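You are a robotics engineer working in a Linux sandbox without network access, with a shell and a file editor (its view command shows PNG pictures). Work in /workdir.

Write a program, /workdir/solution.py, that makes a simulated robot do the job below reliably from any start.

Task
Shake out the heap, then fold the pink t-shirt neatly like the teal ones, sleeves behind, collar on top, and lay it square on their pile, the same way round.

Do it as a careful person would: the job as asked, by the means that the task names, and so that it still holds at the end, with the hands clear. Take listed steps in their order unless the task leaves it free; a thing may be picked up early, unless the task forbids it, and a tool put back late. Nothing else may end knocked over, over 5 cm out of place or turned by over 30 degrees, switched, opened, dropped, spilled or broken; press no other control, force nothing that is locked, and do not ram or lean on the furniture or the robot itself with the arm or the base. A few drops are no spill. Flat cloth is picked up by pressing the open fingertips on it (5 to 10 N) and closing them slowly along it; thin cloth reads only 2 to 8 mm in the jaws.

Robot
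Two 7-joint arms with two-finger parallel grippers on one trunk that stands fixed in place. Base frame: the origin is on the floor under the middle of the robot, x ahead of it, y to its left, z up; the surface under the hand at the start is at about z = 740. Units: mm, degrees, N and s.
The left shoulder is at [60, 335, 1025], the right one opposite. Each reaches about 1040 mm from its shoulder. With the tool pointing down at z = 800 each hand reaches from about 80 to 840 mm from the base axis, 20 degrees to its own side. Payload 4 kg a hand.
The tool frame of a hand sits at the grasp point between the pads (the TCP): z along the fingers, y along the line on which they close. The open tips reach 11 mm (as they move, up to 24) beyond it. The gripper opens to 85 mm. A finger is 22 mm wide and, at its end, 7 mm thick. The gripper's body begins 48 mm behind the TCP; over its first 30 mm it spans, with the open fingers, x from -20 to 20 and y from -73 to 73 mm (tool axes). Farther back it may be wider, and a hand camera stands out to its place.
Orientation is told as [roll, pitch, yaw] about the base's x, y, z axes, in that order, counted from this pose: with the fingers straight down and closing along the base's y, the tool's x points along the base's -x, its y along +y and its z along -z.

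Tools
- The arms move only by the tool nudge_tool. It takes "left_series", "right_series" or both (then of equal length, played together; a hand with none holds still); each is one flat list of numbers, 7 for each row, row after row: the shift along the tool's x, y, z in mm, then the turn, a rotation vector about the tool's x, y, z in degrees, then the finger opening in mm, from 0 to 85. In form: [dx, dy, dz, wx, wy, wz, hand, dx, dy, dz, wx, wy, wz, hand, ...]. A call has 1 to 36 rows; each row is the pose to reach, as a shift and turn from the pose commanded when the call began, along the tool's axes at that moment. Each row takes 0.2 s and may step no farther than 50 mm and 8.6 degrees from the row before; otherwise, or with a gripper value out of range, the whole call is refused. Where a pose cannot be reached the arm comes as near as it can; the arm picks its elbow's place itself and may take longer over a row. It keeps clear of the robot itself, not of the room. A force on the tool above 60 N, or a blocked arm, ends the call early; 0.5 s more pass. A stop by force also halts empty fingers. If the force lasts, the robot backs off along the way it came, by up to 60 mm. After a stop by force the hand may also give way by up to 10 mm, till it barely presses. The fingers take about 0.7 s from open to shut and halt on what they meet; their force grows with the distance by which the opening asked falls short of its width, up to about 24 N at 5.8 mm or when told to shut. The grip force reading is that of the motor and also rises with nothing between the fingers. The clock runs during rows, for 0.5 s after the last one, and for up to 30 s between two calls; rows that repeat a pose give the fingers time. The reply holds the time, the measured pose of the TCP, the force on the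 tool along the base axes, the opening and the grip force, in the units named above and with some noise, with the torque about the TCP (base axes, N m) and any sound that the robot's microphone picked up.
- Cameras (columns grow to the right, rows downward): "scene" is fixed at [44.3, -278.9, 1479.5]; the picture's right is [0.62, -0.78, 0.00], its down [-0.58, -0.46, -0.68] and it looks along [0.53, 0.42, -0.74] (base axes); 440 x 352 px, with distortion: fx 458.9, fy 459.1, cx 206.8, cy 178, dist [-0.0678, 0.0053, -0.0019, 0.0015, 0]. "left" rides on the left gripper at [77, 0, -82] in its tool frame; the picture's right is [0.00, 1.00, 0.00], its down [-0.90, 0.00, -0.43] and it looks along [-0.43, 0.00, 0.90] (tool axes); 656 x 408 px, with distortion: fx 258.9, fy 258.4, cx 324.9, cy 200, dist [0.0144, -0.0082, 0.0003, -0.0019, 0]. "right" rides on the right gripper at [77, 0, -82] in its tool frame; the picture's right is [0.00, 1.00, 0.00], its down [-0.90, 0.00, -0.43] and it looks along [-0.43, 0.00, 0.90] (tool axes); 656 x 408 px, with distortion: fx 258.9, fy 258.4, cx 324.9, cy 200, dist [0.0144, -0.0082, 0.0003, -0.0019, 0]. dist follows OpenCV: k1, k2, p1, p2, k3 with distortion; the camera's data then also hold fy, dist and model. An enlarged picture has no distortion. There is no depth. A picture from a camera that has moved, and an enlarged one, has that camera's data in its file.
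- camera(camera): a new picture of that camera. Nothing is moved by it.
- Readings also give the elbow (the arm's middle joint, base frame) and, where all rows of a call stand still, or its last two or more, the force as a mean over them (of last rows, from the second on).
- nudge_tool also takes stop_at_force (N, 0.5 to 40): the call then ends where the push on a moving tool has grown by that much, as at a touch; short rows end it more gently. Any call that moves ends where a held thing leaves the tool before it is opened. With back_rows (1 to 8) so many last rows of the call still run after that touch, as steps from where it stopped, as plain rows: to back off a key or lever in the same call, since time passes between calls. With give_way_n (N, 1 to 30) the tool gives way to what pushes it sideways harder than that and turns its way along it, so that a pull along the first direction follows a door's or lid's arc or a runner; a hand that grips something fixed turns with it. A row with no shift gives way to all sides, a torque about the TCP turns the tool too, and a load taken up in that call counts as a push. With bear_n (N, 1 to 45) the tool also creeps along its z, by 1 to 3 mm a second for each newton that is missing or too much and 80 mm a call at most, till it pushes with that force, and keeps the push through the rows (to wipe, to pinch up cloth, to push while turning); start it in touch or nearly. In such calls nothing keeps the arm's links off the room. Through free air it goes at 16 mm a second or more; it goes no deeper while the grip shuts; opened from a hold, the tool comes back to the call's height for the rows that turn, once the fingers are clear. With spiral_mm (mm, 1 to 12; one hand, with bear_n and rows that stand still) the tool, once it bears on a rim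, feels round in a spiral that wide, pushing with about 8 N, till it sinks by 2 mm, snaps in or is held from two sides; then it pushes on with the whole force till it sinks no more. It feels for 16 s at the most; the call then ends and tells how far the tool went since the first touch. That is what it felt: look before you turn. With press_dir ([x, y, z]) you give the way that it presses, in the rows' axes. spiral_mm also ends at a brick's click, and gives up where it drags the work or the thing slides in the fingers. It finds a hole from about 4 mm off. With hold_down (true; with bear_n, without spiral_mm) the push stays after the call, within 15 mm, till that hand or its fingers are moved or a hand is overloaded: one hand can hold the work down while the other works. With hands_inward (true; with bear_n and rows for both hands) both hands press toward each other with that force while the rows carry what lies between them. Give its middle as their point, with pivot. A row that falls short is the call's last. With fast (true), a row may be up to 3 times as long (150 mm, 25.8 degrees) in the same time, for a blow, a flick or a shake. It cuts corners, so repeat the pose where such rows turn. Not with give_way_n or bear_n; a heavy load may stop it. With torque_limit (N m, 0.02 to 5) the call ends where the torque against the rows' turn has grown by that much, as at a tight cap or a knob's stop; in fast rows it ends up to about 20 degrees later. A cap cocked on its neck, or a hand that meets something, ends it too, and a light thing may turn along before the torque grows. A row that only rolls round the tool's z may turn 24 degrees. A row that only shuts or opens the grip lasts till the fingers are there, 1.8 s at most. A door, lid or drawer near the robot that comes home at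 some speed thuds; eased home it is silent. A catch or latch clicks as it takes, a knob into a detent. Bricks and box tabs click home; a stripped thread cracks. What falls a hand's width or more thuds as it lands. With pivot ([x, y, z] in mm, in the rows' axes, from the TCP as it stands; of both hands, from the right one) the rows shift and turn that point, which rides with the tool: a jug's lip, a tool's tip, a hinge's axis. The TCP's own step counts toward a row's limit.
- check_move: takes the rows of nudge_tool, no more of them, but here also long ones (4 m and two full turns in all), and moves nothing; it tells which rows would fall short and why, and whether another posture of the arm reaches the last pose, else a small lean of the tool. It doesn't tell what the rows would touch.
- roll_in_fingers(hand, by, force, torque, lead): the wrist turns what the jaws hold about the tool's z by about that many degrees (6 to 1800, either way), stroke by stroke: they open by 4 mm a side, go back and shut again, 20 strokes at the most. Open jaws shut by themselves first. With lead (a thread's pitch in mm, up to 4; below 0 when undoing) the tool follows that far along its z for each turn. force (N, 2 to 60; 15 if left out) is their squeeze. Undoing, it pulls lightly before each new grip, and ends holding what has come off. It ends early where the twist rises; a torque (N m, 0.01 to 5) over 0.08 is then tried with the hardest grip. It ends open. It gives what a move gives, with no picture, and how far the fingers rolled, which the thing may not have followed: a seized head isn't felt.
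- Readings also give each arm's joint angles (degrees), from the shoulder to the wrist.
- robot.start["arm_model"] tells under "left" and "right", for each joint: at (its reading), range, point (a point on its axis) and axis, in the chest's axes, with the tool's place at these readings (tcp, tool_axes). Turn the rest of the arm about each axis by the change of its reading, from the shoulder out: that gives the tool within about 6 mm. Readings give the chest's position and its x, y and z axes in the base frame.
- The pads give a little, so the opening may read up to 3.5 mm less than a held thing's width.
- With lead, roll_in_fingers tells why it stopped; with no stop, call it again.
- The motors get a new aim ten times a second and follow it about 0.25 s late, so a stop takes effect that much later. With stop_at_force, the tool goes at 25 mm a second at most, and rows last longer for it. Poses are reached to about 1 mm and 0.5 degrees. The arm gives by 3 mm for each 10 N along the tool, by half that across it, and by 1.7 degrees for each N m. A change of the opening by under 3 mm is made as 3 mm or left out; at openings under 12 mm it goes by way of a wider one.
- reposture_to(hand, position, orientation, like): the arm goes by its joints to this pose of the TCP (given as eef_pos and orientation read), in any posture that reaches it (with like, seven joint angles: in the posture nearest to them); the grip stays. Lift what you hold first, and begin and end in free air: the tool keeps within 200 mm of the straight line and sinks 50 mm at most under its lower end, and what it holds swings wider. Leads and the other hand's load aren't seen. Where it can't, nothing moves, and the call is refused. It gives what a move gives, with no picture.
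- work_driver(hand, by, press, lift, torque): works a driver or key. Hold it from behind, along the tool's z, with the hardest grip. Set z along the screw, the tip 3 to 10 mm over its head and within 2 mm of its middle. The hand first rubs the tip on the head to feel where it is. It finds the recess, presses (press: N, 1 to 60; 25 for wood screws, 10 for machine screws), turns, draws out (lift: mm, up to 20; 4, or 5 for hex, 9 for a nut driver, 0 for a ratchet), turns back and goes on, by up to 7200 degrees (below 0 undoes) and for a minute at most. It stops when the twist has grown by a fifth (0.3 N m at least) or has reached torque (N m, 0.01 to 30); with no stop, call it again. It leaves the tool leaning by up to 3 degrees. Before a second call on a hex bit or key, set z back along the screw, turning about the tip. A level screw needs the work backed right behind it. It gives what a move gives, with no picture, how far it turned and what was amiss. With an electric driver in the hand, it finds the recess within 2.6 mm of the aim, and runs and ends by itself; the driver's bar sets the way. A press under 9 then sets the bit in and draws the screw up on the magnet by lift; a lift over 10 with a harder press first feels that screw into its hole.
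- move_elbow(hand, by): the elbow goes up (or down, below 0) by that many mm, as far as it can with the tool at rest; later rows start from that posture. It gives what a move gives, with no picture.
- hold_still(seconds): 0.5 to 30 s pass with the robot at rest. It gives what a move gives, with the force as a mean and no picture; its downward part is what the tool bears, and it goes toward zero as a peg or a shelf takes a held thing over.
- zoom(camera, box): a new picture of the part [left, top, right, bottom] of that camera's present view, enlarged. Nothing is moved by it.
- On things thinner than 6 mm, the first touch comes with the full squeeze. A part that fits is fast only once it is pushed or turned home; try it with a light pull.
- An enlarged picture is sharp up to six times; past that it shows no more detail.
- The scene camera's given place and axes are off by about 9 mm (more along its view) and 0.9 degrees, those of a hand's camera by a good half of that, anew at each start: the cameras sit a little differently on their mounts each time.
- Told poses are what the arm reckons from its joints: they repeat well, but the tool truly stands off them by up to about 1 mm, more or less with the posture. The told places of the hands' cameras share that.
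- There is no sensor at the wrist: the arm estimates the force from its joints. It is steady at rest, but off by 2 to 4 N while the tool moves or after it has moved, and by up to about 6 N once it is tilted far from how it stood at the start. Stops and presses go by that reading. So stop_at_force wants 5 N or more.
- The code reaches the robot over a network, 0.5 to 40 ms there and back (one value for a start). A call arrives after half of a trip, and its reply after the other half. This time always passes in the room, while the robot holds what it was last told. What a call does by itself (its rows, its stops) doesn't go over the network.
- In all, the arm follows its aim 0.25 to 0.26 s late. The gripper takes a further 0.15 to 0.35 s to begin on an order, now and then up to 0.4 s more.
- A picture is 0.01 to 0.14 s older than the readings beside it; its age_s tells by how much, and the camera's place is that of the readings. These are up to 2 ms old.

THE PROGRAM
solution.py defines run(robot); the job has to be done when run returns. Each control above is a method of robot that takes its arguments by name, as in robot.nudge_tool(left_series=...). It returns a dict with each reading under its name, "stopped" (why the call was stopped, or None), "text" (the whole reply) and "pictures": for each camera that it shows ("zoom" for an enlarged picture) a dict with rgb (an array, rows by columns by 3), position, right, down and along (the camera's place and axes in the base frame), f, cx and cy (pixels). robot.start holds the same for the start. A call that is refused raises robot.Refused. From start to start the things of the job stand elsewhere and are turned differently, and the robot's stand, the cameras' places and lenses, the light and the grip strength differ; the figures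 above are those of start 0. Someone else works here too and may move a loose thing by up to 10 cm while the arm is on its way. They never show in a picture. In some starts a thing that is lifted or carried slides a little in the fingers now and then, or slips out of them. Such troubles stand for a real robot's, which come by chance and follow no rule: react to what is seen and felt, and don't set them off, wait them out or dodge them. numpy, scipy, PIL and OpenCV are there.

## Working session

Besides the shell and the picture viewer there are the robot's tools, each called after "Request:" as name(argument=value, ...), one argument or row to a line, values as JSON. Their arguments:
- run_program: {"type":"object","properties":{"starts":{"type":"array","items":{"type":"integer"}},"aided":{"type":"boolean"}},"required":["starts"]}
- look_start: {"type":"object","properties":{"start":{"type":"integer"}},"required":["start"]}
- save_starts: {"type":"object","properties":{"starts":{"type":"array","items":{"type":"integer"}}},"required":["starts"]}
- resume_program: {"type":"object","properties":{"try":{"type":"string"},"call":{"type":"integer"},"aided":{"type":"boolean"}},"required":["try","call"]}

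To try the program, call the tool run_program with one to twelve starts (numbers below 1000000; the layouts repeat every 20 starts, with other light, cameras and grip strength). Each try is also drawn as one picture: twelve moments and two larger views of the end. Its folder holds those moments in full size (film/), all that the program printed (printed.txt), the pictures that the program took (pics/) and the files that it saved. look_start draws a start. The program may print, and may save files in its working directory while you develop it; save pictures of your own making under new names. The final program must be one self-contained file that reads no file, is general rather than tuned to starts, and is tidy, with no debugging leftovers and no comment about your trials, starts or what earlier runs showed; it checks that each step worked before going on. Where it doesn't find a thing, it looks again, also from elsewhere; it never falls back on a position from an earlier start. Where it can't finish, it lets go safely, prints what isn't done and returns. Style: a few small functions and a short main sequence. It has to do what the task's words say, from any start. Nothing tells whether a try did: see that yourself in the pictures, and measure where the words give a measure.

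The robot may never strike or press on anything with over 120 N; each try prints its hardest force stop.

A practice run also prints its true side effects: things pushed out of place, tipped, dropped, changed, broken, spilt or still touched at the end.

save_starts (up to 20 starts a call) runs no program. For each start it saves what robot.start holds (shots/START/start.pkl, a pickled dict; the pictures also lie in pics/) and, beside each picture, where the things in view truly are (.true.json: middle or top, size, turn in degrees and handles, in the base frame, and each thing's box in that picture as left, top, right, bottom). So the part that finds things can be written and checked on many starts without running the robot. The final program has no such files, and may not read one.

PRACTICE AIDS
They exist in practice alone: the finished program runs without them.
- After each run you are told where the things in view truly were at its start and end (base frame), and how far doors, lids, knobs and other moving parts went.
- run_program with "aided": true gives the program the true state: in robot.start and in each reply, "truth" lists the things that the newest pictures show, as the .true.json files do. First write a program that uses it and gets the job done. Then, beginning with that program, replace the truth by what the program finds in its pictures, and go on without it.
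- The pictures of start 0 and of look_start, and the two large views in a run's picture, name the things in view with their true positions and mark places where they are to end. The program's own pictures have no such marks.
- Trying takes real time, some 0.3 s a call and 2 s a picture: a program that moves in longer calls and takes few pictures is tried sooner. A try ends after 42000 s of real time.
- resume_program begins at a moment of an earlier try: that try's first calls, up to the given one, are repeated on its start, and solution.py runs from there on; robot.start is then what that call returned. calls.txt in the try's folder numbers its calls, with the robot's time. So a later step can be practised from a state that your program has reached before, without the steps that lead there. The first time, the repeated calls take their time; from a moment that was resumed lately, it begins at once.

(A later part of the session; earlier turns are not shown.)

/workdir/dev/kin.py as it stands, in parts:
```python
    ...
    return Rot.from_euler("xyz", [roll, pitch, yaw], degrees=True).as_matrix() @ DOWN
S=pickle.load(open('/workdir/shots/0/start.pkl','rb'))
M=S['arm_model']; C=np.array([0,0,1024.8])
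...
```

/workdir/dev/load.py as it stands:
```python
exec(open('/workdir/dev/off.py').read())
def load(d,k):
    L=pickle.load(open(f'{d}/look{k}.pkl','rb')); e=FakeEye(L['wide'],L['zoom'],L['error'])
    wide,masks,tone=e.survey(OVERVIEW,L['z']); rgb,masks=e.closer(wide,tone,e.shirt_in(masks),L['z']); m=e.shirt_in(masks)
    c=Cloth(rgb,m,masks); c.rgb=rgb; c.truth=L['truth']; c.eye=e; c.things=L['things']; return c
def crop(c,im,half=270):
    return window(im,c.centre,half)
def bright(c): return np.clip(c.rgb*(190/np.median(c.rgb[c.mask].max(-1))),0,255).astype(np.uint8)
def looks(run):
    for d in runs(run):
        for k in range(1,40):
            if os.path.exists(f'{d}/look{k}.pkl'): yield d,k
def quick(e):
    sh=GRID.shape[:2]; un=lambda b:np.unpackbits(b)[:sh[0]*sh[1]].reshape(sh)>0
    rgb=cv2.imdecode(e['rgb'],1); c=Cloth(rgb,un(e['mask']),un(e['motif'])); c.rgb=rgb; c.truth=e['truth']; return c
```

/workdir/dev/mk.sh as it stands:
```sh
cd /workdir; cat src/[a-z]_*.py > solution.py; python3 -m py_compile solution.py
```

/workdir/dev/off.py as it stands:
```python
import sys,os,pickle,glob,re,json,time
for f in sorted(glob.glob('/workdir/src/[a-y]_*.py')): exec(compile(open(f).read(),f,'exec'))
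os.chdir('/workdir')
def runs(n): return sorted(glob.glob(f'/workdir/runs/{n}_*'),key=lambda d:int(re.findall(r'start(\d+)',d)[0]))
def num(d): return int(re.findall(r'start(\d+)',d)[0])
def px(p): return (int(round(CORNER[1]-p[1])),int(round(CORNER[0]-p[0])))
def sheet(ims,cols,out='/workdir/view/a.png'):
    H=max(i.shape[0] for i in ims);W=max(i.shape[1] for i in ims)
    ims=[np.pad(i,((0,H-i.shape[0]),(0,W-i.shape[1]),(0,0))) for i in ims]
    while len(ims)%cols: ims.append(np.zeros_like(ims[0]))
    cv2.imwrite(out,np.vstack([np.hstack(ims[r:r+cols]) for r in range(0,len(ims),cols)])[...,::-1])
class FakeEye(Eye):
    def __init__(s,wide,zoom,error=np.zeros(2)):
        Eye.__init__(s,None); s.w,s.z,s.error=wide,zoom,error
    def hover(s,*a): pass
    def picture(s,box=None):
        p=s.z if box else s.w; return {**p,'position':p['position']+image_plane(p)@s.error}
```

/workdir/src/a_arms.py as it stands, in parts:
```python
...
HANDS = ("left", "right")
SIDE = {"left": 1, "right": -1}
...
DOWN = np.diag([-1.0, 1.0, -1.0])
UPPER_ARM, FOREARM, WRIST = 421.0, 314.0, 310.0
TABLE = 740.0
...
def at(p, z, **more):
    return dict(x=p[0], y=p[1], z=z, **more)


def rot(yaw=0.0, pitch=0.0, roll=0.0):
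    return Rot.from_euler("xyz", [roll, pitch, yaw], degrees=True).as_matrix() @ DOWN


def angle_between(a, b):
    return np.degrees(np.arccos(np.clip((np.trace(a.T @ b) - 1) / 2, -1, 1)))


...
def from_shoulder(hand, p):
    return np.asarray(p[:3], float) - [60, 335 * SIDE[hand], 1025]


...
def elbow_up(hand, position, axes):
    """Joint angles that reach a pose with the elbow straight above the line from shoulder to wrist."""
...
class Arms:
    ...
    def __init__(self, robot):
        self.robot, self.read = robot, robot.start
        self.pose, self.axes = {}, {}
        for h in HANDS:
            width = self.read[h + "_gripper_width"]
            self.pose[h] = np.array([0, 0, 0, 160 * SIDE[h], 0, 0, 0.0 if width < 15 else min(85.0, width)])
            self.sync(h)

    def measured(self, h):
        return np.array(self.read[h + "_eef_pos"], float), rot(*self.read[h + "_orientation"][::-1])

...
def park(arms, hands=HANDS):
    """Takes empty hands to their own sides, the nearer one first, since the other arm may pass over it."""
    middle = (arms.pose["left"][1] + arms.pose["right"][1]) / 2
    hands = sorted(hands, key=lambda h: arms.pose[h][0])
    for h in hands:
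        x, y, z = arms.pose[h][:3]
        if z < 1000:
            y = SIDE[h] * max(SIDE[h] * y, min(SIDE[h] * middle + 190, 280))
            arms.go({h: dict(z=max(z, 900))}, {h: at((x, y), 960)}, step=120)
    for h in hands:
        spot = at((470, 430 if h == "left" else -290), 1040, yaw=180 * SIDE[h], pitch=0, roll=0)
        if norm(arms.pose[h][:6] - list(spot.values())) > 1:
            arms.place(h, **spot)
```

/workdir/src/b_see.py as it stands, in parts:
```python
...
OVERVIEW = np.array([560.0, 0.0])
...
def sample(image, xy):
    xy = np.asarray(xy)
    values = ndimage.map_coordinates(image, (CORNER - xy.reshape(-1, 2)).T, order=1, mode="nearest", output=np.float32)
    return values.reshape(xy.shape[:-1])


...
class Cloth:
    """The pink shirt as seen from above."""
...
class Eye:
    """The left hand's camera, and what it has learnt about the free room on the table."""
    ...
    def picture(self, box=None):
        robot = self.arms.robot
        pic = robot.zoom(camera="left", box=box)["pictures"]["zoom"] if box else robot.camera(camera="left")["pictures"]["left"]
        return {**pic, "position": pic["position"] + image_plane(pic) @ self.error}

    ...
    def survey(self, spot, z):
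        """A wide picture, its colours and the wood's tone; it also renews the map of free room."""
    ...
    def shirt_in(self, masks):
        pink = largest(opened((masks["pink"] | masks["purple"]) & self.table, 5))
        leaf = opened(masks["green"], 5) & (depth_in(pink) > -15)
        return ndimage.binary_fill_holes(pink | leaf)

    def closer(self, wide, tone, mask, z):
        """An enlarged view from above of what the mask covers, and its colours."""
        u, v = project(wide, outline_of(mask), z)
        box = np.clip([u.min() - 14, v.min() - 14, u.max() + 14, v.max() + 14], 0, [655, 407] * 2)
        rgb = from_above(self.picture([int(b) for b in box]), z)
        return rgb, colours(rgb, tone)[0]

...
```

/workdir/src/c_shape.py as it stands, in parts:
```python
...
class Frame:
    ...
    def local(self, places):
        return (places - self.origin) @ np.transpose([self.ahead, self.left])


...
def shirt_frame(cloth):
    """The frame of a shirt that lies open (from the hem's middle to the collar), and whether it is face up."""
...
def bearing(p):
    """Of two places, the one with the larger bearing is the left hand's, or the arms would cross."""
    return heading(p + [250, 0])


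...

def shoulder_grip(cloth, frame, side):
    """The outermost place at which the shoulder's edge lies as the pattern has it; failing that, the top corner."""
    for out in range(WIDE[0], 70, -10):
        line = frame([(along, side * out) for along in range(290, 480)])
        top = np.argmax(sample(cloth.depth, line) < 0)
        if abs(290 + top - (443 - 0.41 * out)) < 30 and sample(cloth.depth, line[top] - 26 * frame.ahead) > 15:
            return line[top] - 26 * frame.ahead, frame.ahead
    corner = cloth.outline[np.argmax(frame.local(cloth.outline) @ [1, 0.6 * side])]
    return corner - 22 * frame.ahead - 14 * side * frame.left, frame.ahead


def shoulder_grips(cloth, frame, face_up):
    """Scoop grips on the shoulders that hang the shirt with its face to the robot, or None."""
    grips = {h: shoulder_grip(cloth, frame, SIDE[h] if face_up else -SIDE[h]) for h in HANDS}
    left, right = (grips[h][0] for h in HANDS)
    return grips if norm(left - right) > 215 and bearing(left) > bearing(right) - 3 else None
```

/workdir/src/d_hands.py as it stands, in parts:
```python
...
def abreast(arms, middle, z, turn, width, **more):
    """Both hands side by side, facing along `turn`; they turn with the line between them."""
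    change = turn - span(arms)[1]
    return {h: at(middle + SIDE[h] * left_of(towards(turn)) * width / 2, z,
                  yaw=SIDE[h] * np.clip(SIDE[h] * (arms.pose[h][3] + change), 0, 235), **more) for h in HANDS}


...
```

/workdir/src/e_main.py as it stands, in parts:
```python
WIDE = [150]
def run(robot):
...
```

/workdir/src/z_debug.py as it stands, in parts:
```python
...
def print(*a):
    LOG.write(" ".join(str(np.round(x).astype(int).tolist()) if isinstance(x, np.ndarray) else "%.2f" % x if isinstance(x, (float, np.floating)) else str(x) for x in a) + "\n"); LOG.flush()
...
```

View /workdir/view/a.png

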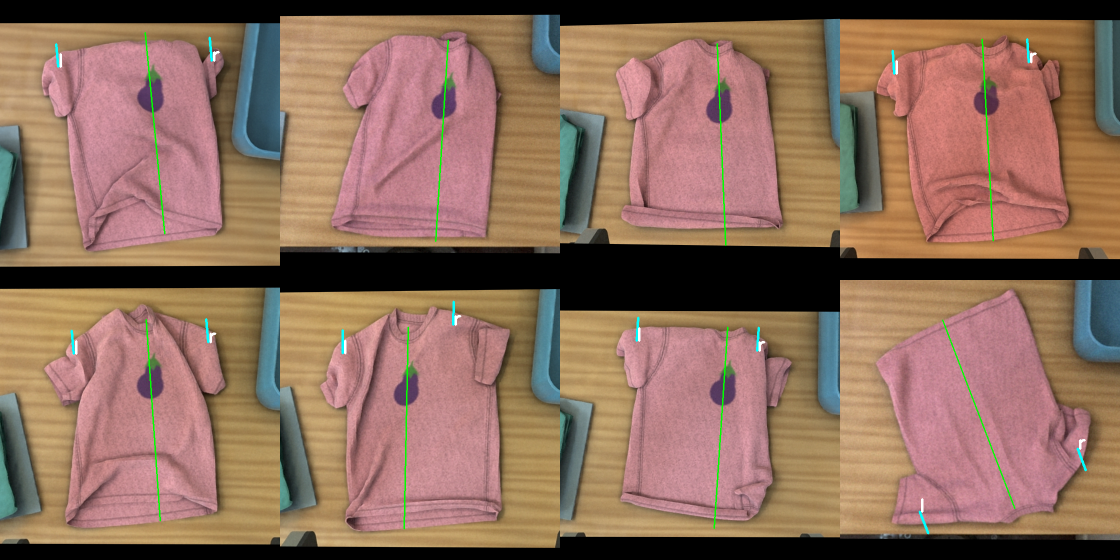

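```bash
cd /workdir; python3 - <<'E'
def sub(f,a,b):
    s=open(f).read(); assert s.count(a)==1,(f,a,s.count(a)); open(f,'w').write(s.replace(a,b))
f='src/c_shape.py'
sub(f,'''    corner = cloth.outline[np.argmax(frame.local(cloth.outline) @ [1, 0.6 * side])]
''','''    outline = frame.local(cloth.outline) * [1, side]
    corner = cloth.outline[np.argmax(outline @ [1, 1.3 if outline[outline[:, 0] > 240, 1].max(initial=0) > 175 else 0.6])]
''')
sub(f,"for out in range(WIDE[0], 70, -10):","for out in range(WIDE[0], 105, -10):")
E
cat > dev/dry.py <<'E'
exec(open('/workdir/dev/load.py').read())
class Dry:
    class Refused(Exception): pass
    def __init__(s,files,verbose=False):
        s.start=pickle.load(open('/workdir/shots/0/start.pkl','rb')); s.r={k:v for k,v in s.start.items() if k!='pictures'}; s.files=list(files); s.L=pickle.load(open(s.files[0],'rb')); s.v=verbose; s.truth=s.L['truth']; s.worst={}
    def reply(s): return {**s.r,'stopped':None,'text':''}
    def check(s,h,p,R):
        Q=elbow_up(h,p,R); n=norm(from_shoulder(h,p)-WRIST*R[:,2])
        if abs(Q[6])>150 or abs(Q[5])>108 or not 290<n<712: print('   !!',h,p.round(),'n',int(n),np.round(Q).astype(int))
    def set(s,h,p,R):
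        s.r[h+'_eef_pos']=list(p); s.r[h+'_orientation']=list(Rot.from_matrix(R@DOWN).as_euler('xyz',degrees=True))
    def reposture_to(s,hand,position,orientation,like):
        R=rot(*orientation[::-1]); s.set(hand,position,R); s.check(hand,np.array(position),R); return s.reply()
    def nudge_tool(s,fast=False,stop_at_force=None,**k):
        for h in HANDS:
            if h+'_series' not in k: continue
            rows=np.array(k[h+'_series']).reshape(-1,7); assert len(rows)<=36
            if stop_at_force: rows=np.array([rows[0]*[.2,.2,.2,0,0,0,1]])
            p0,R0=np.array(s.r[h+'_eef_pos']),rot(*s.r[h+'_orientation'][::-1]); pp,RR=p0,R0
            for r in rows:
                p,R=p0+R0@r[:3],R0@Rot.from_rotvec(r[3:6],degrees=True).as_matrix()
                assert norm(p-pp)<=(150 if fast else 50) and angle_between(R,RR)<=(25.8 if fast else 8.6),(p,pp); pp,RR=p,R; s.check(h,p,R)
            s.set(h,p,R); s.r[h+'_gripper_width']=max(3,rows[-1][6])
            if s.v: print('  ',h,len(rows),p.round(),np.round(s.r[h+'_orientation']))
        return {**s.reply(),'stopped':'force'} if stop_at_force else s.reply()
    def hold_still(s,**k): return s.reply()
    def camera(s,camera):
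        if s.files: s.L=pickle.load(open(s.files.pop(0),'rb'))
        return {'pictures':{'left':s.L['wide']}}
    def zoom(s,camera,box): return {'pictures':{'zoom':s.L['zoom']}}
Eye.calibrate=lambda s:None
def _shirt(s,spot=OVERVIEW,z=TABLE+5):
    wide,masks,tone=s.survey(spot,z); rgb,masks=s.closer(wide,tone,s.shirt_in(masks),z); return Cloth(rgb,s.shirt_in(masks),masks)
Eye.shirt=_shirt
E
sh dev/mk.sh; python3 - <<'E'
exec(open('/workdir/dev/dry.py').read())
run(Dry([f'runs/017_start{s}/look{k}.pkl' for s,k in [(2,1),(2,2),(2,3),(2,5),(2,3),(2,4),(7,3),(2,9),(3,4),(6,4)]]))
E
```

```text
HOLD tips [180] False
HOLD tips [180] False
WIDTH tips 406.9517073814154
HOLD hem [180] False
WIDTH hem 268.9559786933392
fit [711.76244819 -62.97731969] 173.89075518502034 0.627584
HOLD swap [180] False
WIDTH swap 220.46724322480617
   !! left [602.  25. 805.] n 626 [ 25  55   0  64 -11  61 155]
   !! left [600.  55. 774.] n 609 [ 22  56   0  69 -12  56 159]
   !! left [600.  56. 775.] n 608 [ 22  56   0  69 -12  56 159]
   !! left [600.  57. 776.] n 608 [ 22  56   0  69 -12  56 159]
   !! left [599.  59. 778.] n 607 [ 22  56   0  69 -12  56 159]
   !! left [598.  75. 786.] n 601 [ 21  54   0  71 -12  56 161]
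   !! left [597.  88. 819.] n 600 [ 20  51   0  71 -11  59 161]
   !! left [597.  88. 864.] n 609 [ 20  48   0  69 -11  65 160]
   !! left [597.  88. 900.] n 618 [ 20  45   0  66 -10  69 159]
   !! left [597. 179. 930.] n 605 [ 11  41   0  70 -10  72 167]
   !! left [597. 269. 960.] n 607 [  2  38   0  69  -9  77 175]
HOLD hem [180] False
WIDTH hem 268.9559786933392
HOLD hem [180] True
WIDTH hem 267.0872349126067
HOLD swap [180] False
WIDTH swap 195.79817679987565
   !! left [594. -17. 888.] n 614 [ 31  46   0  67  -6  58 152]
   !! left [590.  24. 805.] n 574 [ 28  49   0  78  -8  45 158]
   !! left [588.  54. 774.] n 555 [ 25  50   0  83 -10  39 162]
   !! left [587.  55. 775.] n 555 [ 25  50   0  83 -10  39 162]
   !! left [587.  56. 776.] n 554 [ 25  50   0  83 -10  39 163]
   !! left [587.  58. 778.] n 553 [ 25  50   0  83 -10  39 163]
   !! left [586.  73. 786.] n 547 [ 23  48   0  85 -10  39 164]
   !! left [585.  87. 819.] n 545 [ 22  45   0  85  -9  43 165]
   !! left [585.  87. 864.] n 555 [ 22  41   0  83  -9  49 164]
   !! left [585.  87. 900.] n 566 [ 22  38   0  80  -8  54 163]
   !! left [585. 178. 930.] n 551 [ 12  33   0  84  -9  57 173]
   !! left [585. 269. 960.] n 553 [   2   30    0   83  -10   62 -177]
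fit [724.61980024 -19.47911546] -159.15053483668044 0.30369607
HOLD shoulders [180] False
WIDTH shoulders 320.4944313171486
HOLD tips [150] True
WIDTH tips 331.8004347422402
```

```bash
cd /workdir; python3 - <<'E'
def sub(f,a,b):
    s=open(f).read(); assert s.count(a)==1,(f,a,s.count(a)); open(f,'w').write(s.replace(a,b))
sub('src/d_hands.py',"(arms.pose[h][3] + change), 0, 235)","(arms.pose[h][3] + change), 30, 235)")
sub('src/a_arms.py',"{h: at((x, y), 960)}, step=120)","{h: at((x, y), 960, yaw=SIDE[h] * np.clip(SIDE[h] * arms.pose[h][3], 70, 220))}, step=120)")
sub('src/c_shape.py',"range(WIDE[0], 105, -10)","range(WIDE[0], WIDE[0] - 35, -10)")
sub('src/c_shape.py',"> 215 and","> 205 and")
E
sh dev/mk.sh; python3 - <<'E'
exec(open('/workdir/dev/load.py').read()); ims=[]
_p=print; print=lambda *a:None
for s,k in [(0,10),(2,4),(3,4),(6,4),(8,4),(8,9),(10,4),(2,9)]:
    c=load(f'runs/017_start{s}',k); frame,up=shirt_frame(c)
    for WIDE[0] in (120,150,180):
        _p(s,k,WIDE,[frame.local(shoulder_grip(c,frame,sd)[0]).round().tolist() for sd in (1,-1)])
E
```

```text
0 10 [120] [[359.0, 120.0], [335.0, -127.0]]
0 10 [150] [[357.0, 150.0], [335.0, -127.0]]
0 10 [180] [[352.0, 180.0], [335.0, -127.0]]
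2 4 [120] [[371.0, 120.0], [396.0, -19.0]]
2 4 [150] [[353.0, 150.0], [396.0, -19.0]]
2 4 [180] [[335.0, 170.0], [396.0, -19.0]]
3 4 [120] [[363.0, 120.0], [384.0, -14.0]]
3 4 [150] [[351.0, 150.0], [384.0, -14.0]]
3 4 [180] [[349.0, 180.0], [384.0, -14.0]]
6 4 [120] [[362.0, 120.0], [352.0, -90.0]]
6 4 [150] [[358.0, 150.0], [329.0, -133.0]]
6 4 [180] [[344.0, 180.0], [329.0, -133.0]]
8 4 [120] [[363.0, 120.0], [350.0, -120.0]]
8 4 [150] [[346.0, 150.0], [350.0, -120.0]]
8 4 [180] [[346.0, 150.0], [349.0, -113.0]]
8 9 [120] [[355.0, 120.0], [410.0, -90.0]]
8 9 [150] [[349.0, 130.0], [380.0, -188.0]]
8 9 [180] [[417.0, 12.0], [380.0, -188.0]]
10 4 [120] [[370.0, 120.0], [360.0, -61.0]]
10 4 [150] [[369.0, 150.0], [360.0, -61.0]]
10 4 [180] [[364.0, 180.0], [360.0, -61.0]]
2 9 [120] [[364.0, 120.0], [361.0, -120.0]]
2 9 [150] [[347.0, 150.0], [353.0, -150.0]]
2 9 [180] [[337.0, 160.0], [342.0, -180.0]]
```

```bash
cd /workdir; python3 - <<'E'
f='src/c_shape.py'
s=open(f).read(); i=s.index('def shoulder_grip(')
s=s[:i]+'''def shoulder_grip(cloth, frame, side):
    """A grip where the shoulder's edge lies as the pattern has it, or None."""
    for out in range(WIDE[0], WIDE[0] - 35, -10):
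        line = frame([(along, side * out) for along in range(290, 480)])
        top = np.argmax(sample(cloth.depth, line) < 0)
        if abs(290 + top - (443 - 0.41 * out)) < 30 and sample(cloth.depth, line[top] - 26 * frame.ahead) > 15:
            return line[top] - 26 * frame.ahead, frame.ahead


def corner_grip(cloth, frame, side):
    """A grip on the sleeve's end or, where that is tucked away, on the top corner of that side."""
    outline = frame.local(cloth.outline) * [1, side]
    corner = cloth.outline[np.argmax(outline @ [1, 1.3 if outline[outline[:, 0] > 240, 1].max(initial=0) > 150 else 0.7])]
    return corner - 22 * frame.ahead - 14 * side * frame.left, frame.ahead


def shoulder_grips(cloth, frame, face_up):
    """Scoop grips on the shoulders that hang the shirt with its face to the robot, or None."""
    sides = {h: SIDE[h] if face_up else -SIDE[h] for h in HANDS}
    for grips in ({h: shoulder_grip(cloth, frame, side) or corner_grip(cloth, frame, side) for h, side in sides.items()},
                  {h: corner_grip(cloth, frame, side) for h, side in sides.items()}):
        left, right = (grips[h][0] for h in HANDS)
        if norm(left - right) > 205 and bearing(left) > bearing(right) - 3:
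            return grips
'''
open(f,'w').write(s)
E
sh dev/mk.sh; python3 - <<'E' | grep -v '!!' | tr '\n' ';'
exec(open('/workdir/dev/dry.py').read())
run(Dry([f'runs/017_start{s}/look{k}.pkl' for s,k in [(2,1),(2,2),(2,3),(2,4),(3,4),(6,4)]]))
E
cat > dev/st.sh <<'E'
for d in $(ls -d runs/$1_* | sort -V); do echo ${d#*start}: $(grep -E "LOOK|SETBACK|HOLD|Error|WIDTH|^fit|letting|^NOTE" $d/log.txt | sed -E 's/LOOK ([0-9]+) area ([0-9]+) motif ([0-9]+)( open ([0-9.]+))?.*/|L\1:\2,\5/; s/HOLD (..)[a-z]*/\1/; s/WIDTH [a-z]+ ([0-9]+).*/w\1/; s/fit.* /f/; s/ (True|False)//; s/(ti|he|sw) \[...\]/\1/' | cut -c1-80); done
E
```

```text
HOLD tips [180] False;HOLD tips [180] False;WIDTH tips 406.9517073814154;HOLD hem [180] False;WIDTH hem 268.9559786933392;HOLD hem [180] True;WIDTH hem 267.0872349126067;HOLD shoulders [180] True;WIDTH shoulders 202.39416667559942;HOLD shoulders [150] True;WIDTH shoulders 277.43409202827297;HOLD shoulders [120] True;WIDTH shoulders 204.73975739180742;
```

Request:
run_program(
  starts=[0,1,2,3,4,5,6,7,12,13,14,15],
  aided=true,
)

```text
start 0: the program ran to its end; ended at 373 s after 153 calls; force stops 3, the hardest at 84 N; side effects: none; picture: runs/018_start0/film.png
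truly, at the start (base frame, mm): pink t-shirt middle [443.0, 0.0, 768.0], its own corners (two of the hem, then the upper outer ends) [[466.0, -62.0, 742.0], [518.0, 13.0, 742.0], [522.0, 54.0, 741.0], [403.0, -85.0, 741.0]], the middle of its top edge [401.0, 92.0, 742.0], 20% lying open; folded teal t-shirt middle [403.0, 333.0, 779.0], turned -85.0 degrees; folded teal t-shirt middle [415.0, 340.0, 758.0], turned -87.0 degrees; ironing pad middle [408.0, 338.0, 744.0], turned -86.0 degrees; washing tub middle [635.0, -333.0, 780.0], turned 172.0 degrees
truly, at the end (base frame, mm): pink t-shirt middle [463.0, 82.0, 756.0], its own corners (two of the hem, then the upper outer ends) [[416.0, 309.0, 792.0], [583.0, 148.0, 742.0], [545.0, -186.0, 744.0], [381.0, 236.0, 779.0]], the middle of its top edge [544.0, 64.0, 750.0], 38% lying open; washing tub middle [503.0, -335.0, 780.0], turned 179.0 degrees

start 1: the program ran to its end; ended at 282 s after 127 calls; force stops 5, the hardest at 88 N; side effects: none; picture: runs/018_start1/film.png
truly, at the start (base frame, mm): pink t-shirt middle [440.0, -101.0, 768.0], its own corners (two of the hem, then the upper outer ends) [[450.0, -165.0, 742.0], [517.0, -103.0, 742.0], [530.0, -64.0, 741.0], [384.0, -175.0, 741.0]], the middle of its top edge [418.0, -1.0, 742.0], 21% lying open; folded teal t-shirt middle [417.0, 257.0, 779.0], turned -84.0 degrees; folded teal t-shirt middle [429.0, 265.0, 758.0], turned -87.0 degrees; ironing pad middle [421.0, 262.0, 744.0], turned -86.0 degrees; washing tub middle [674.0, -431.0, 780.0], turned 176.0 degrees
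truly, at the end (base frame, mm): pink t-shirt middle [439.0, -136.0, 752.0], its own corners (two of the hem, then the upper outer ends) [[383.0, 83.0, 742.0], [521.0, 39.0, 743.0], [416.0, -201.0, 741.0], [537.0, -81.0, 741.0]], the middle of its top edge [449.0, -310.0, 742.0], 41% lying open; washing tub middle [702.0, -433.0, 780.0], turned 177.0 degrees

start 2: the program ran to its end; ended at 409 s after 167 calls; force stops 0; side effects: none; picture: runs/018_start2/film.png
truly, at the start (base frame, mm): pink t-shirt middle [533.0, -48.0, 768.0], its own corners (two of the hem, then the upper outer ends) [[493.0, -100.0, 742.0], [584.0, -105.0, 742.0], [620.0, -87.0, 741.0], [440.0, -58.0, 741.0]], the middle of its top edge [589.0, 37.0, 742.0], 20% lying open; folded teal t-shirt middle [461.0, 344.0, 779.0], turned -96.0 degrees; folded teal t-shirt middle [471.0, 342.0, 758.0], turned -98.0 degrees; ironing pad middle [466.0, 348.0, 744.0], turned -97.0 degrees
truly, at the end (base frame, mm): pink t-shirt middle [490.0, 41.0, 746.0], its own corners (two of the hem, then the upper outer ends) [[622.0, -192.0, 742.0], [751.0, 96.0, 753.0], [528.0, 242.0, 762.0], [306.0, -104.0, 759.0]], the middle of its top edge [351.0, 140.0, 753.0], 84% lying open

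start 3: the program ran to its end; ended at 364 s after 155 calls; force stops 2, the hardest at 94 N; side effects: none; picture: runs/018_start3/film.png
truly, at the start (base frame, mm): pink t-shirt middle [435.0, -149.0, 768.0], its own corners (two of the hem, then the upper outer ends) [[412.0, -211.0, 742.0], [501.0, -189.0, 742.0], [531.0, -162.0, 741.0], [349.0, -186.0, 741.0]], the middle of its top edge [465.0, -52.0, 742.0], 21% lying open; folded teal t-shirt middle [447.0, 236.0, 779.0], turned -98.0 degrees; folded teal t-shirt middle [457.0, 232.0, 758.0], turned -101.0 degrees; washing tub middle [653.0, -472.0, 780.0], turned -176.0 degrees; ironing pad middle [452.0, 240.0, 744.0], turned -99.0 degrees
truly, at the end (base frame, mm): pink t-shirt middle [412.0, -169.0, 745.0], its own corners (two of the hem, then the upper outer ends) [[548.0, 29.0, 742.0], [317.0, 77.0, 759.0], [444.0, -216.0, 747.0], [600.0, -305.0, 743.0]], the middle of its top edge [348.0, -371.0, 749.0], 76% lying open; washing tub middle [576.0, -498.0, 780.0], turned -178.0 degrees

start 4: the program ran to its end; ended at 429 s after 177 calls; force stops 1, the hardest at 89 N; side effects: none; picture: runs/018_start4/film.png
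truly, at the start (base frame, mm): pink t-shirt middle [430.0, -37.0, 768.0], its own corners (two of the hem, then the upper outer ends) [[365.0, -27.0, 742.0], [405.0, -110.0, 742.0], [438.0, -133.0, 741.0], [375.0, 39.0, 741.0]], the middle of its top edge [531.0, -45.0, 742.0], 20% lying open; washing tub middle [634.0, -388.0, 780.0], turned -172.0 degrees; folded teal t-shirt middle [416.0, 388.0, 779.0], turned -95.0 degrees; folded teal t-shirt middle [425.0, 386.0, 758.0], turned -98.0 degrees; ironing pad middle [421.0, 392.0, 744.0], turned -96.0 degrees
truly, at the end (base frame, mm): pink t-shirt middle [521.0, 0.0, 748.0], its own corners (two of the hem, then the upper outer ends) [[720.0, 144.0, 742.0], [694.0, -180.0, 743.0], [476.0, -221.0, 750.0], [418.0, 250.0, 745.0]], the middle of its top edge [511.0, 13.0, 746.0], 66% lying open; washing tub middle [596.0, -390.0, 780.0], turned -172.0 degrees

start 5: the program ran to its end; ended at 279 s after 119 calls; force stops 0; side effects: none; picture: runs/018_start5/film.png
truly, at the start (base frame, mm): pink t-shirt middle [489.0, 21.0, 768.0], its own corners (two of the hem, then the upper outer ends) [[479.0, 86.0, 742.0], [412.0, 22.0, 742.0], [401.0, -17.0, 741.0], [545.0, 96.0, 741.0]], the middle of its top edge [513.0, -78.0, 742.0], 20% lying open; folded teal t-shirt middle [419.0, 442.0, 779.0], turned -78.0 degrees; folded teal t-shirt middle [430.0, 454.0, 758.0], turned -81.0 degrees; ironing pad middle [423.0, 447.0, 744.0], turned -79.0 degrees
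truly, at the end (base frame, mm): pink t-shirt middle [508.0, 6.0, 744.0], its own corners (two of the hem, then the upper outer ends) [[736.0, 166.0, 745.0], [728.0, -149.0, 742.0], [406.0, -214.0, 758.0], [419.0, 190.0, 741.0]], the middle of its top edge [317.0, 4.0, 742.0], 96% lying open; washing tub middle [690.0, -347.0, 780.0], turned -179.0 degrees

start 6: the program ran to its end; ended at 434 s after 177 calls; force stops 1, the hardest at 82 N; side effects: none; picture: runs/018_start6/film.png
truly, at the start (base frame, mm): pink t-shirt middle [499.0, -47.0, 768.0], its own corners (two of the hem, then the upper outer ends) [[554.0, -81.0, 742.0], [550.0, 11.0, 742.0], [529.0, 45.0, 741.0], [518.0, -138.0, 741.0]], the middle of its top edge [409.0, 1.0, 742.0], 20% lying open; folded teal t-shirt middle [480.0, 283.0, 779.0], turned -85.0 degrees; folded teal t-shirt middle [492.0, 290.0, 758.0], turned -87.0 degrees; ironing pad middle [485.0, 288.0, 744.0], turned -86.0 degrees; washing tub middle [692.0, -397.0, 780.0], turned -180.0 degrees
truly, at the end (base frame, mm): pink t-shirt middle [498.0, -45.0, 749.0], its own corners (two of the hem, then the upper outer ends) [[293.0, -120.0, 744.0], [277.0, 55.0, 742.0], [579.0, 56.0, 741.0], [650.0, -119.0, 763.0]], the middle of its top edge [668.0, -8.0, 742.0], 72% lying open; washing tub middle [692.0, -397.0, 780.0], turned -180.0 degrees

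start 7: the program ran to its end; ended at 375 s after 153 calls; force stops 1, the hardest at 320 N; side effects: tee pile was pushed out of place; picture: runs/018_start7/film.png
truly, at the start (base frame, mm): pink t-shirt middle [479.0, 12.0, 768.0], its own corners (two of the hem, then the upper outer ends) [[414.0, 15.0, 742.0], [462.0, -63.0, 742.0], [497.0, -83.0, 741.0], [418.0, 82.0, 741.0]], the middle of its top edge [581.0, 14.0, 742.0], 20% lying open; folded teal t-shirt middle [448.0, 325.0, 779.0], turned -68.0 degrees; washing tub middle [694.0, -333.0, 780.0], turned -174.0 degrees; folded teal t-shirt middle [456.0, 333.0, 758.0], turned -71.0 degrees; ironing pad middle [451.0, 331.0, 744.0], turned -69.0 degrees
truly, at the end (base frame, mm): pink t-shirt middle [421.0, 26.0, 746.0], its own corners (two of the hem, then the upper outer ends) [[341.0, -220.0, 742.0], [558.0, -163.0, 742.0], [562.0, 166.0, 741.0], [466.0, 79.0, 747.0]], the middle of its top edge [324.0, 217.0, 743.0], 74% lying open; washing tub middle [694.0, -333.0, 780.0], turned -174.0 degrees

start 12: the program ran to its end; ended at 450 s after 175 calls; force stops 1, the hardest at 129 N; side effects: tee pile was pushed out of place; picture: runs/018_start12/film.png
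truly, at the start (base frame, mm): pink t-shirt middle [500.0, -94.0, 768.0], its own corners (two of the hem, then the upper outer ends) [[563.0, -113.0, 742.0], [535.0, -26.0, 742.0], [506.0, 2.0, 741.0], [542.0, -177.0, 741.0]], the middle of its top edge [401.0, -71.0, 742.0], 20% lying open; folded teal t-shirt middle [484.0, 264.0, 779.0], turned -79.0 degrees; folded teal t-shirt middle [495.0, 276.0, 758.0], turned -82.0 degrees; ironing pad middle [488.0, 270.0, 744.0], turned -81.0 degrees
truly, at the end (base frame, mm): pink t-shirt middle [433.0, -88.0, 747.0], its own corners (two of the hem, then the upper outer ends) [[363.0, -349.0, 759.0], [521.0, -128.0, 749.0], [302.0, 153.0, 752.0], [625.0, -185.0, 748.0]], the middle of its top edge [528.0, 53.0, 742.0], 66% lying open; washing tub middle [741.0, -437.0, 780.0], turned 170.0 degrees

start 13: the program ran to its end; ended at 290 s after 121 calls; force stops 0; side effects: none; picture: runs/018_start13/film.png
truly, at the start (base frame, mm): pink t-shirt middle [481.0, -35.0, 768.0], its own corners (two of the hem, then the upper outer ends) [[420.0, -9.0, 742.0], [438.0, -99.0, 742.0], [465.0, -130.0, 741.0], [447.0, 52.0, 741.0]], the middle of its top edge [577.0, -68.0, 742.0], 20% lying open; folded teal t-shirt middle [404.0, 338.0, 779.0], turned -100.0 degrees; folded teal t-shirt middle [414.0, 335.0, 758.0], turned -102.0 degrees; ironing pad middle [410.0, 342.0, 744.0], turned -101.0 degrees; washing tub middle [707.0, -375.0, 780.0], turned -179.0 degrees
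truly, at the end (base frame, mm): pink t-shirt middle [499.0, -25.0, 743.0], its own corners (two of the hem, then the upper outer ends) [[710.0, 154.0, 742.0], [737.0, -168.0, 742.0], [403.0, -275.0, 749.0], [395.0, 168.0, 741.0]], the middle of its top edge [308.0, -32.0, 742.0], 99% lying open; washing tub middle [707.0, -375.0, 780.0], turned -179.0 degrees

start 14: the program ran to its end; ended at 286 s after 119 calls; force stops 0; side effects: none; picture: runs/018_start14/film.png
truly, at the start (base frame, mm): pink t-shirt middle [479.0, -41.0, 768.0], its own corners (two of the hem, then the upper outer ends) [[415.0, -53.0, 742.0], [480.0, -118.0, 742.0], [519.0, -129.0, 741.0], [403.0, 13.0, 741.0]], the middle of its top edge [578.0, -15.0, 742.0], 20% lying open; folded teal t-shirt middle [420.0, 350.0, 779.0], turned -88.0 degrees; folded teal t-shirt middle [430.0, 354.0, 758.0], turned -91.0 degrees; ironing pad middle [425.0, 355.0, 744.0], turned -90.0 degrees; washing tub middle [727.0, -384.0, 780.0], turned -174.0 degrees
truly, at the end (base frame, mm): pink t-shirt middle [515.0, -29.0, 745.0], its own corners (two of the hem, then the upper outer ends) [[733.0, 145.0, 747.0], [747.0, -166.0, 752.0], [444.0, -200.0, 741.0], [415.0, 119.0, 741.0]], the middle of its top edge [322.0, -40.0, 742.0], 92% lying open; washing tub middle [727.0, -384.0, 780.0], turned -174.0 degrees

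start 15: the program ran to its end; ended at 341 s after 138 calls; force stops 0; side effects: none; picture: runs/018_start15/film.png
truly, at the start (base frame, mm): pink t-shirt middle [447.0, -48.0, 768.0], its own corners (two of the hem, then the upper outer ends) [[494.0, -94.0, 742.0], [509.0, -3.0, 742.0], [495.0, 35.0, 741.0], [448.0, -142.0, 741.0]], the middle of its top edge [369.0, 17.0, 742.0], 20% lying open; folded teal t-shirt middle [456.0, 294.0, 779.0], turned -123.0 degrees; folded teal t-shirt middle [464.0, 296.0, 758.0], turned -125.0 degrees; ironing pad middle [462.0, 295.0, 744.0], turned -124.0 degrees; washing tub middle [698.0, -401.0, 780.0], turned -180.0 degrees
truly, at the end (base frame, mm): pink t-shirt middle [478.0, -62.0, 745.0], its own corners (two of the hem, then the upper outer ends) [[682.0, 107.0, 742.0], [704.0, -195.0, 742.0], [399.0, -309.0, 754.0], [327.0, 124.0, 741.0]], the middle of its top edge [408.0, -64.0, 746.0], 82% lying open; washing tub middle [698.0, -401.0, 780.0], turned -180.0 degrees
```

```bash
cd /workdir; sh dev/st.sh 018; python3 dev/looks.py 018 0.34 3,4,5,6,7,8 1 0,1,2,3,4,5; cp view/a.png view/b.png; python3 dev/looks.py 018 0.34 3,4,5,6,7,8 1 6,7,12,13,14,15
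```

```text
0: |L1:30,0.20 ti |L2:56,0.37 ti w511 SETBACK stopped in row 8 (right hand): the force on the tool passed its limit at |L3:61,0.37 he w308 |L4:126,0.79 sh [180] w377 SETBACK stopped in row 8 (right hand): the force on the tool passed its limit at |L5:121,0.76 f0.50 sh [150] SETBACK stopped in row 3 (left hand): the held thing left the tool; the commande |L6:57,0.38 ti w528 SETBACK stopped in row 8 (left hand): the force on the tool passed its limit at |L7:58,0.38 ti SETBACK the jaws closed on nothing |L8:58,0.38 ti SETBACK the jaws closed on nothing |L9:58,0.38 ti SETBACK the jaws closed on nothing |L10:58,0.38
1: |L1:30,0.21 ti |L2:59,0.40 ti w492 SETBACK stopped in row 8 (right hand): the force on the tool passed its limit at |L3:62,0.39 he SETBACK it found no way there; nothing moved |L4:62,0.39 ti SETBACK stopped in row 3 (right hand): the force on the tool passed its limit at |L5:62,0.40 ti SETBACK stopped in row 3 (right hand): the force on the tool passed its limit at |L6:61,0.39 ti SETBACK the jaws closed on nothing |L7:61,0.39 ti SETBACK stopped in row 3 (right hand): the force on the tool passed its limit at |L8:61,0.39 ti SETBACK stopped in row 5 (right hand): the force on the tool passed its limit at while letting go: stopped in row 1 (right hand): the held thing left the tool; t while letting go: stopped in row 1 (right hand): the held thing left the tool; t |L9:62,0.41 ti SETBACK the jaws closed on nothing |L10:63,0.41
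2: |L1:29,0.20 ti |L2:61,0.42 ti w497 |L3:60,0.41 ti w376 |L4:107,0.72 f0.54 ti SETBACK the left hand did not arrive |L5:101,0.68 f0.56 ti |L6:50,0.34 ti w481 |L7:60,0.41 ti w321 |L8:92,0.62 f0.66 ti w388 |L9:118,0.78 f0.54 ti w333 |L10:127,0.84
3: |L1:29,0.21 ti |L2:52,0.36 ti w461 SETBACK stopped in row 8 (right hand): the force on the tool passed its limit at |L3:54,0.37 ti SETBACK the jaws closed on nothing |L4:54,0.38 ti |L5:54,0.37 ti |L6:67,0.46 ti |L7:61,0.42 ti w460 SETBACK stopped in row 8 (right hand): the force on the tool passed its limit at |L8:93,0.63 f0.53 he w319 |L9:142,0.94 f0.20 ti w456 |L10:113,0.76
4: |L1:29,0.20 ti |L2:56,0.39 ti w460 |L3:81,0.53 ti w328 |L4:113,0.75 f0.55 ti w411 |L5:101,0.68 f0.61 he w312 |L6:108,0.70 f0.56 ti w391 |L7:117,0.77 sh [120] w431 |L8:126,0.83 f0.38 sh [180] w438 |L9:122,0.80 f0.45 sh [150] w519 SETBACK stopped in row 8 (right hand): the force on the tool passed its limit at |L10:98,0.66
5: |L1:30,0.20 ti |L2:49,0.33 ti w500 |L3:96,0.62 f0.59 he w293 |L4:137,0.87 sh [150] w364 |L5:141,0.91 f0.29 sh [120] w256 |L6:142,0.91 f0.33 sh [180] w337 |L7:150,0.96
6: |L1:29,0.20 ti |L2:55,0.38 ti w494 SETBACK stopped in row 8 (left hand): the force on the tool passed its limit at |L3:70,0.48 he w235 |L4:109,0.73 sh [120] w293 |L5:64,0.42 ti w469 |L6:84,0.57 he w299 |L7:101,0.68 f0.63 ti w428 |L8:106,0.70 f0.59 ti w284 |L9:91,0.60 he w306 |L10:110,0.72
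7: |L1:30,0.20 ti |L2:59,0.40 ti w508 SETBACK stopped in row 8 (left hand): the force on the tool passed its limit at |L3:60,0.40 ti |L4:59,0.39 ti w528 |L5:107,0.70 f0.50 ti w386 |L6:133,0.85 f0.35 he w299 |L7:130,0.82 f0.39 ti w469 |L8:117,0.74 f0.49 he SETBACK it found no way there; nothing moved |L9:117,0.74 f0.49 he SETBACK it found no way there; nothing moved |L10:117,0.74
12: |L1:30,0.20 ti |L2:52,0.35 ti w487 SETBACK stopped in row 8 (left hand): the force on the tool passed its limit at |L3:91,0.60 he w328 |L4:123,0.78 sh [180] w250 |L5:121,0.78 f0.41 sh [150] w286 |L6:52,0.34 ti w460 |L7:86,0.57 ti w338 |L8:133,0.86 he SETBACK the shirt slipped from a hand |L9:61,0.41 ti w498 |L10:101,0.66
13: |L1:29,0.20 ti |L2:45,0.31 ti w500 |L3:95,0.63 f0.58 he w311 |L4:130,0.85 sh [120] w287 |L5:139,0.91 f0.25 sh [180] w387 |L6:149,0.99 f0.27 sh [150] w321 |L7:149,0.99
14: |L1:29,0.20 ti |L2:52,0.35 ti w490 |L3:74,0.49 ti w314 |L4:120,0.78 f0.47 sh [180] w371 |L5:144,0.94 f0.29 sh [150] w329 |L6:150,0.98 f0.34 sh [120] w248 |L7:143,0.92
15: |L1:29,0.20 ti |L2:55,0.38 ti w486 |L3:88,0.60 he w299 |L4:114,0.77 sh [150] w438 |L5:118,0.80 f0.49 sh [120] w265 |L6:118,0.79 f0.51 he w309 |L7:141,0.95 sh [180] w396 |L8:121,0.82
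```

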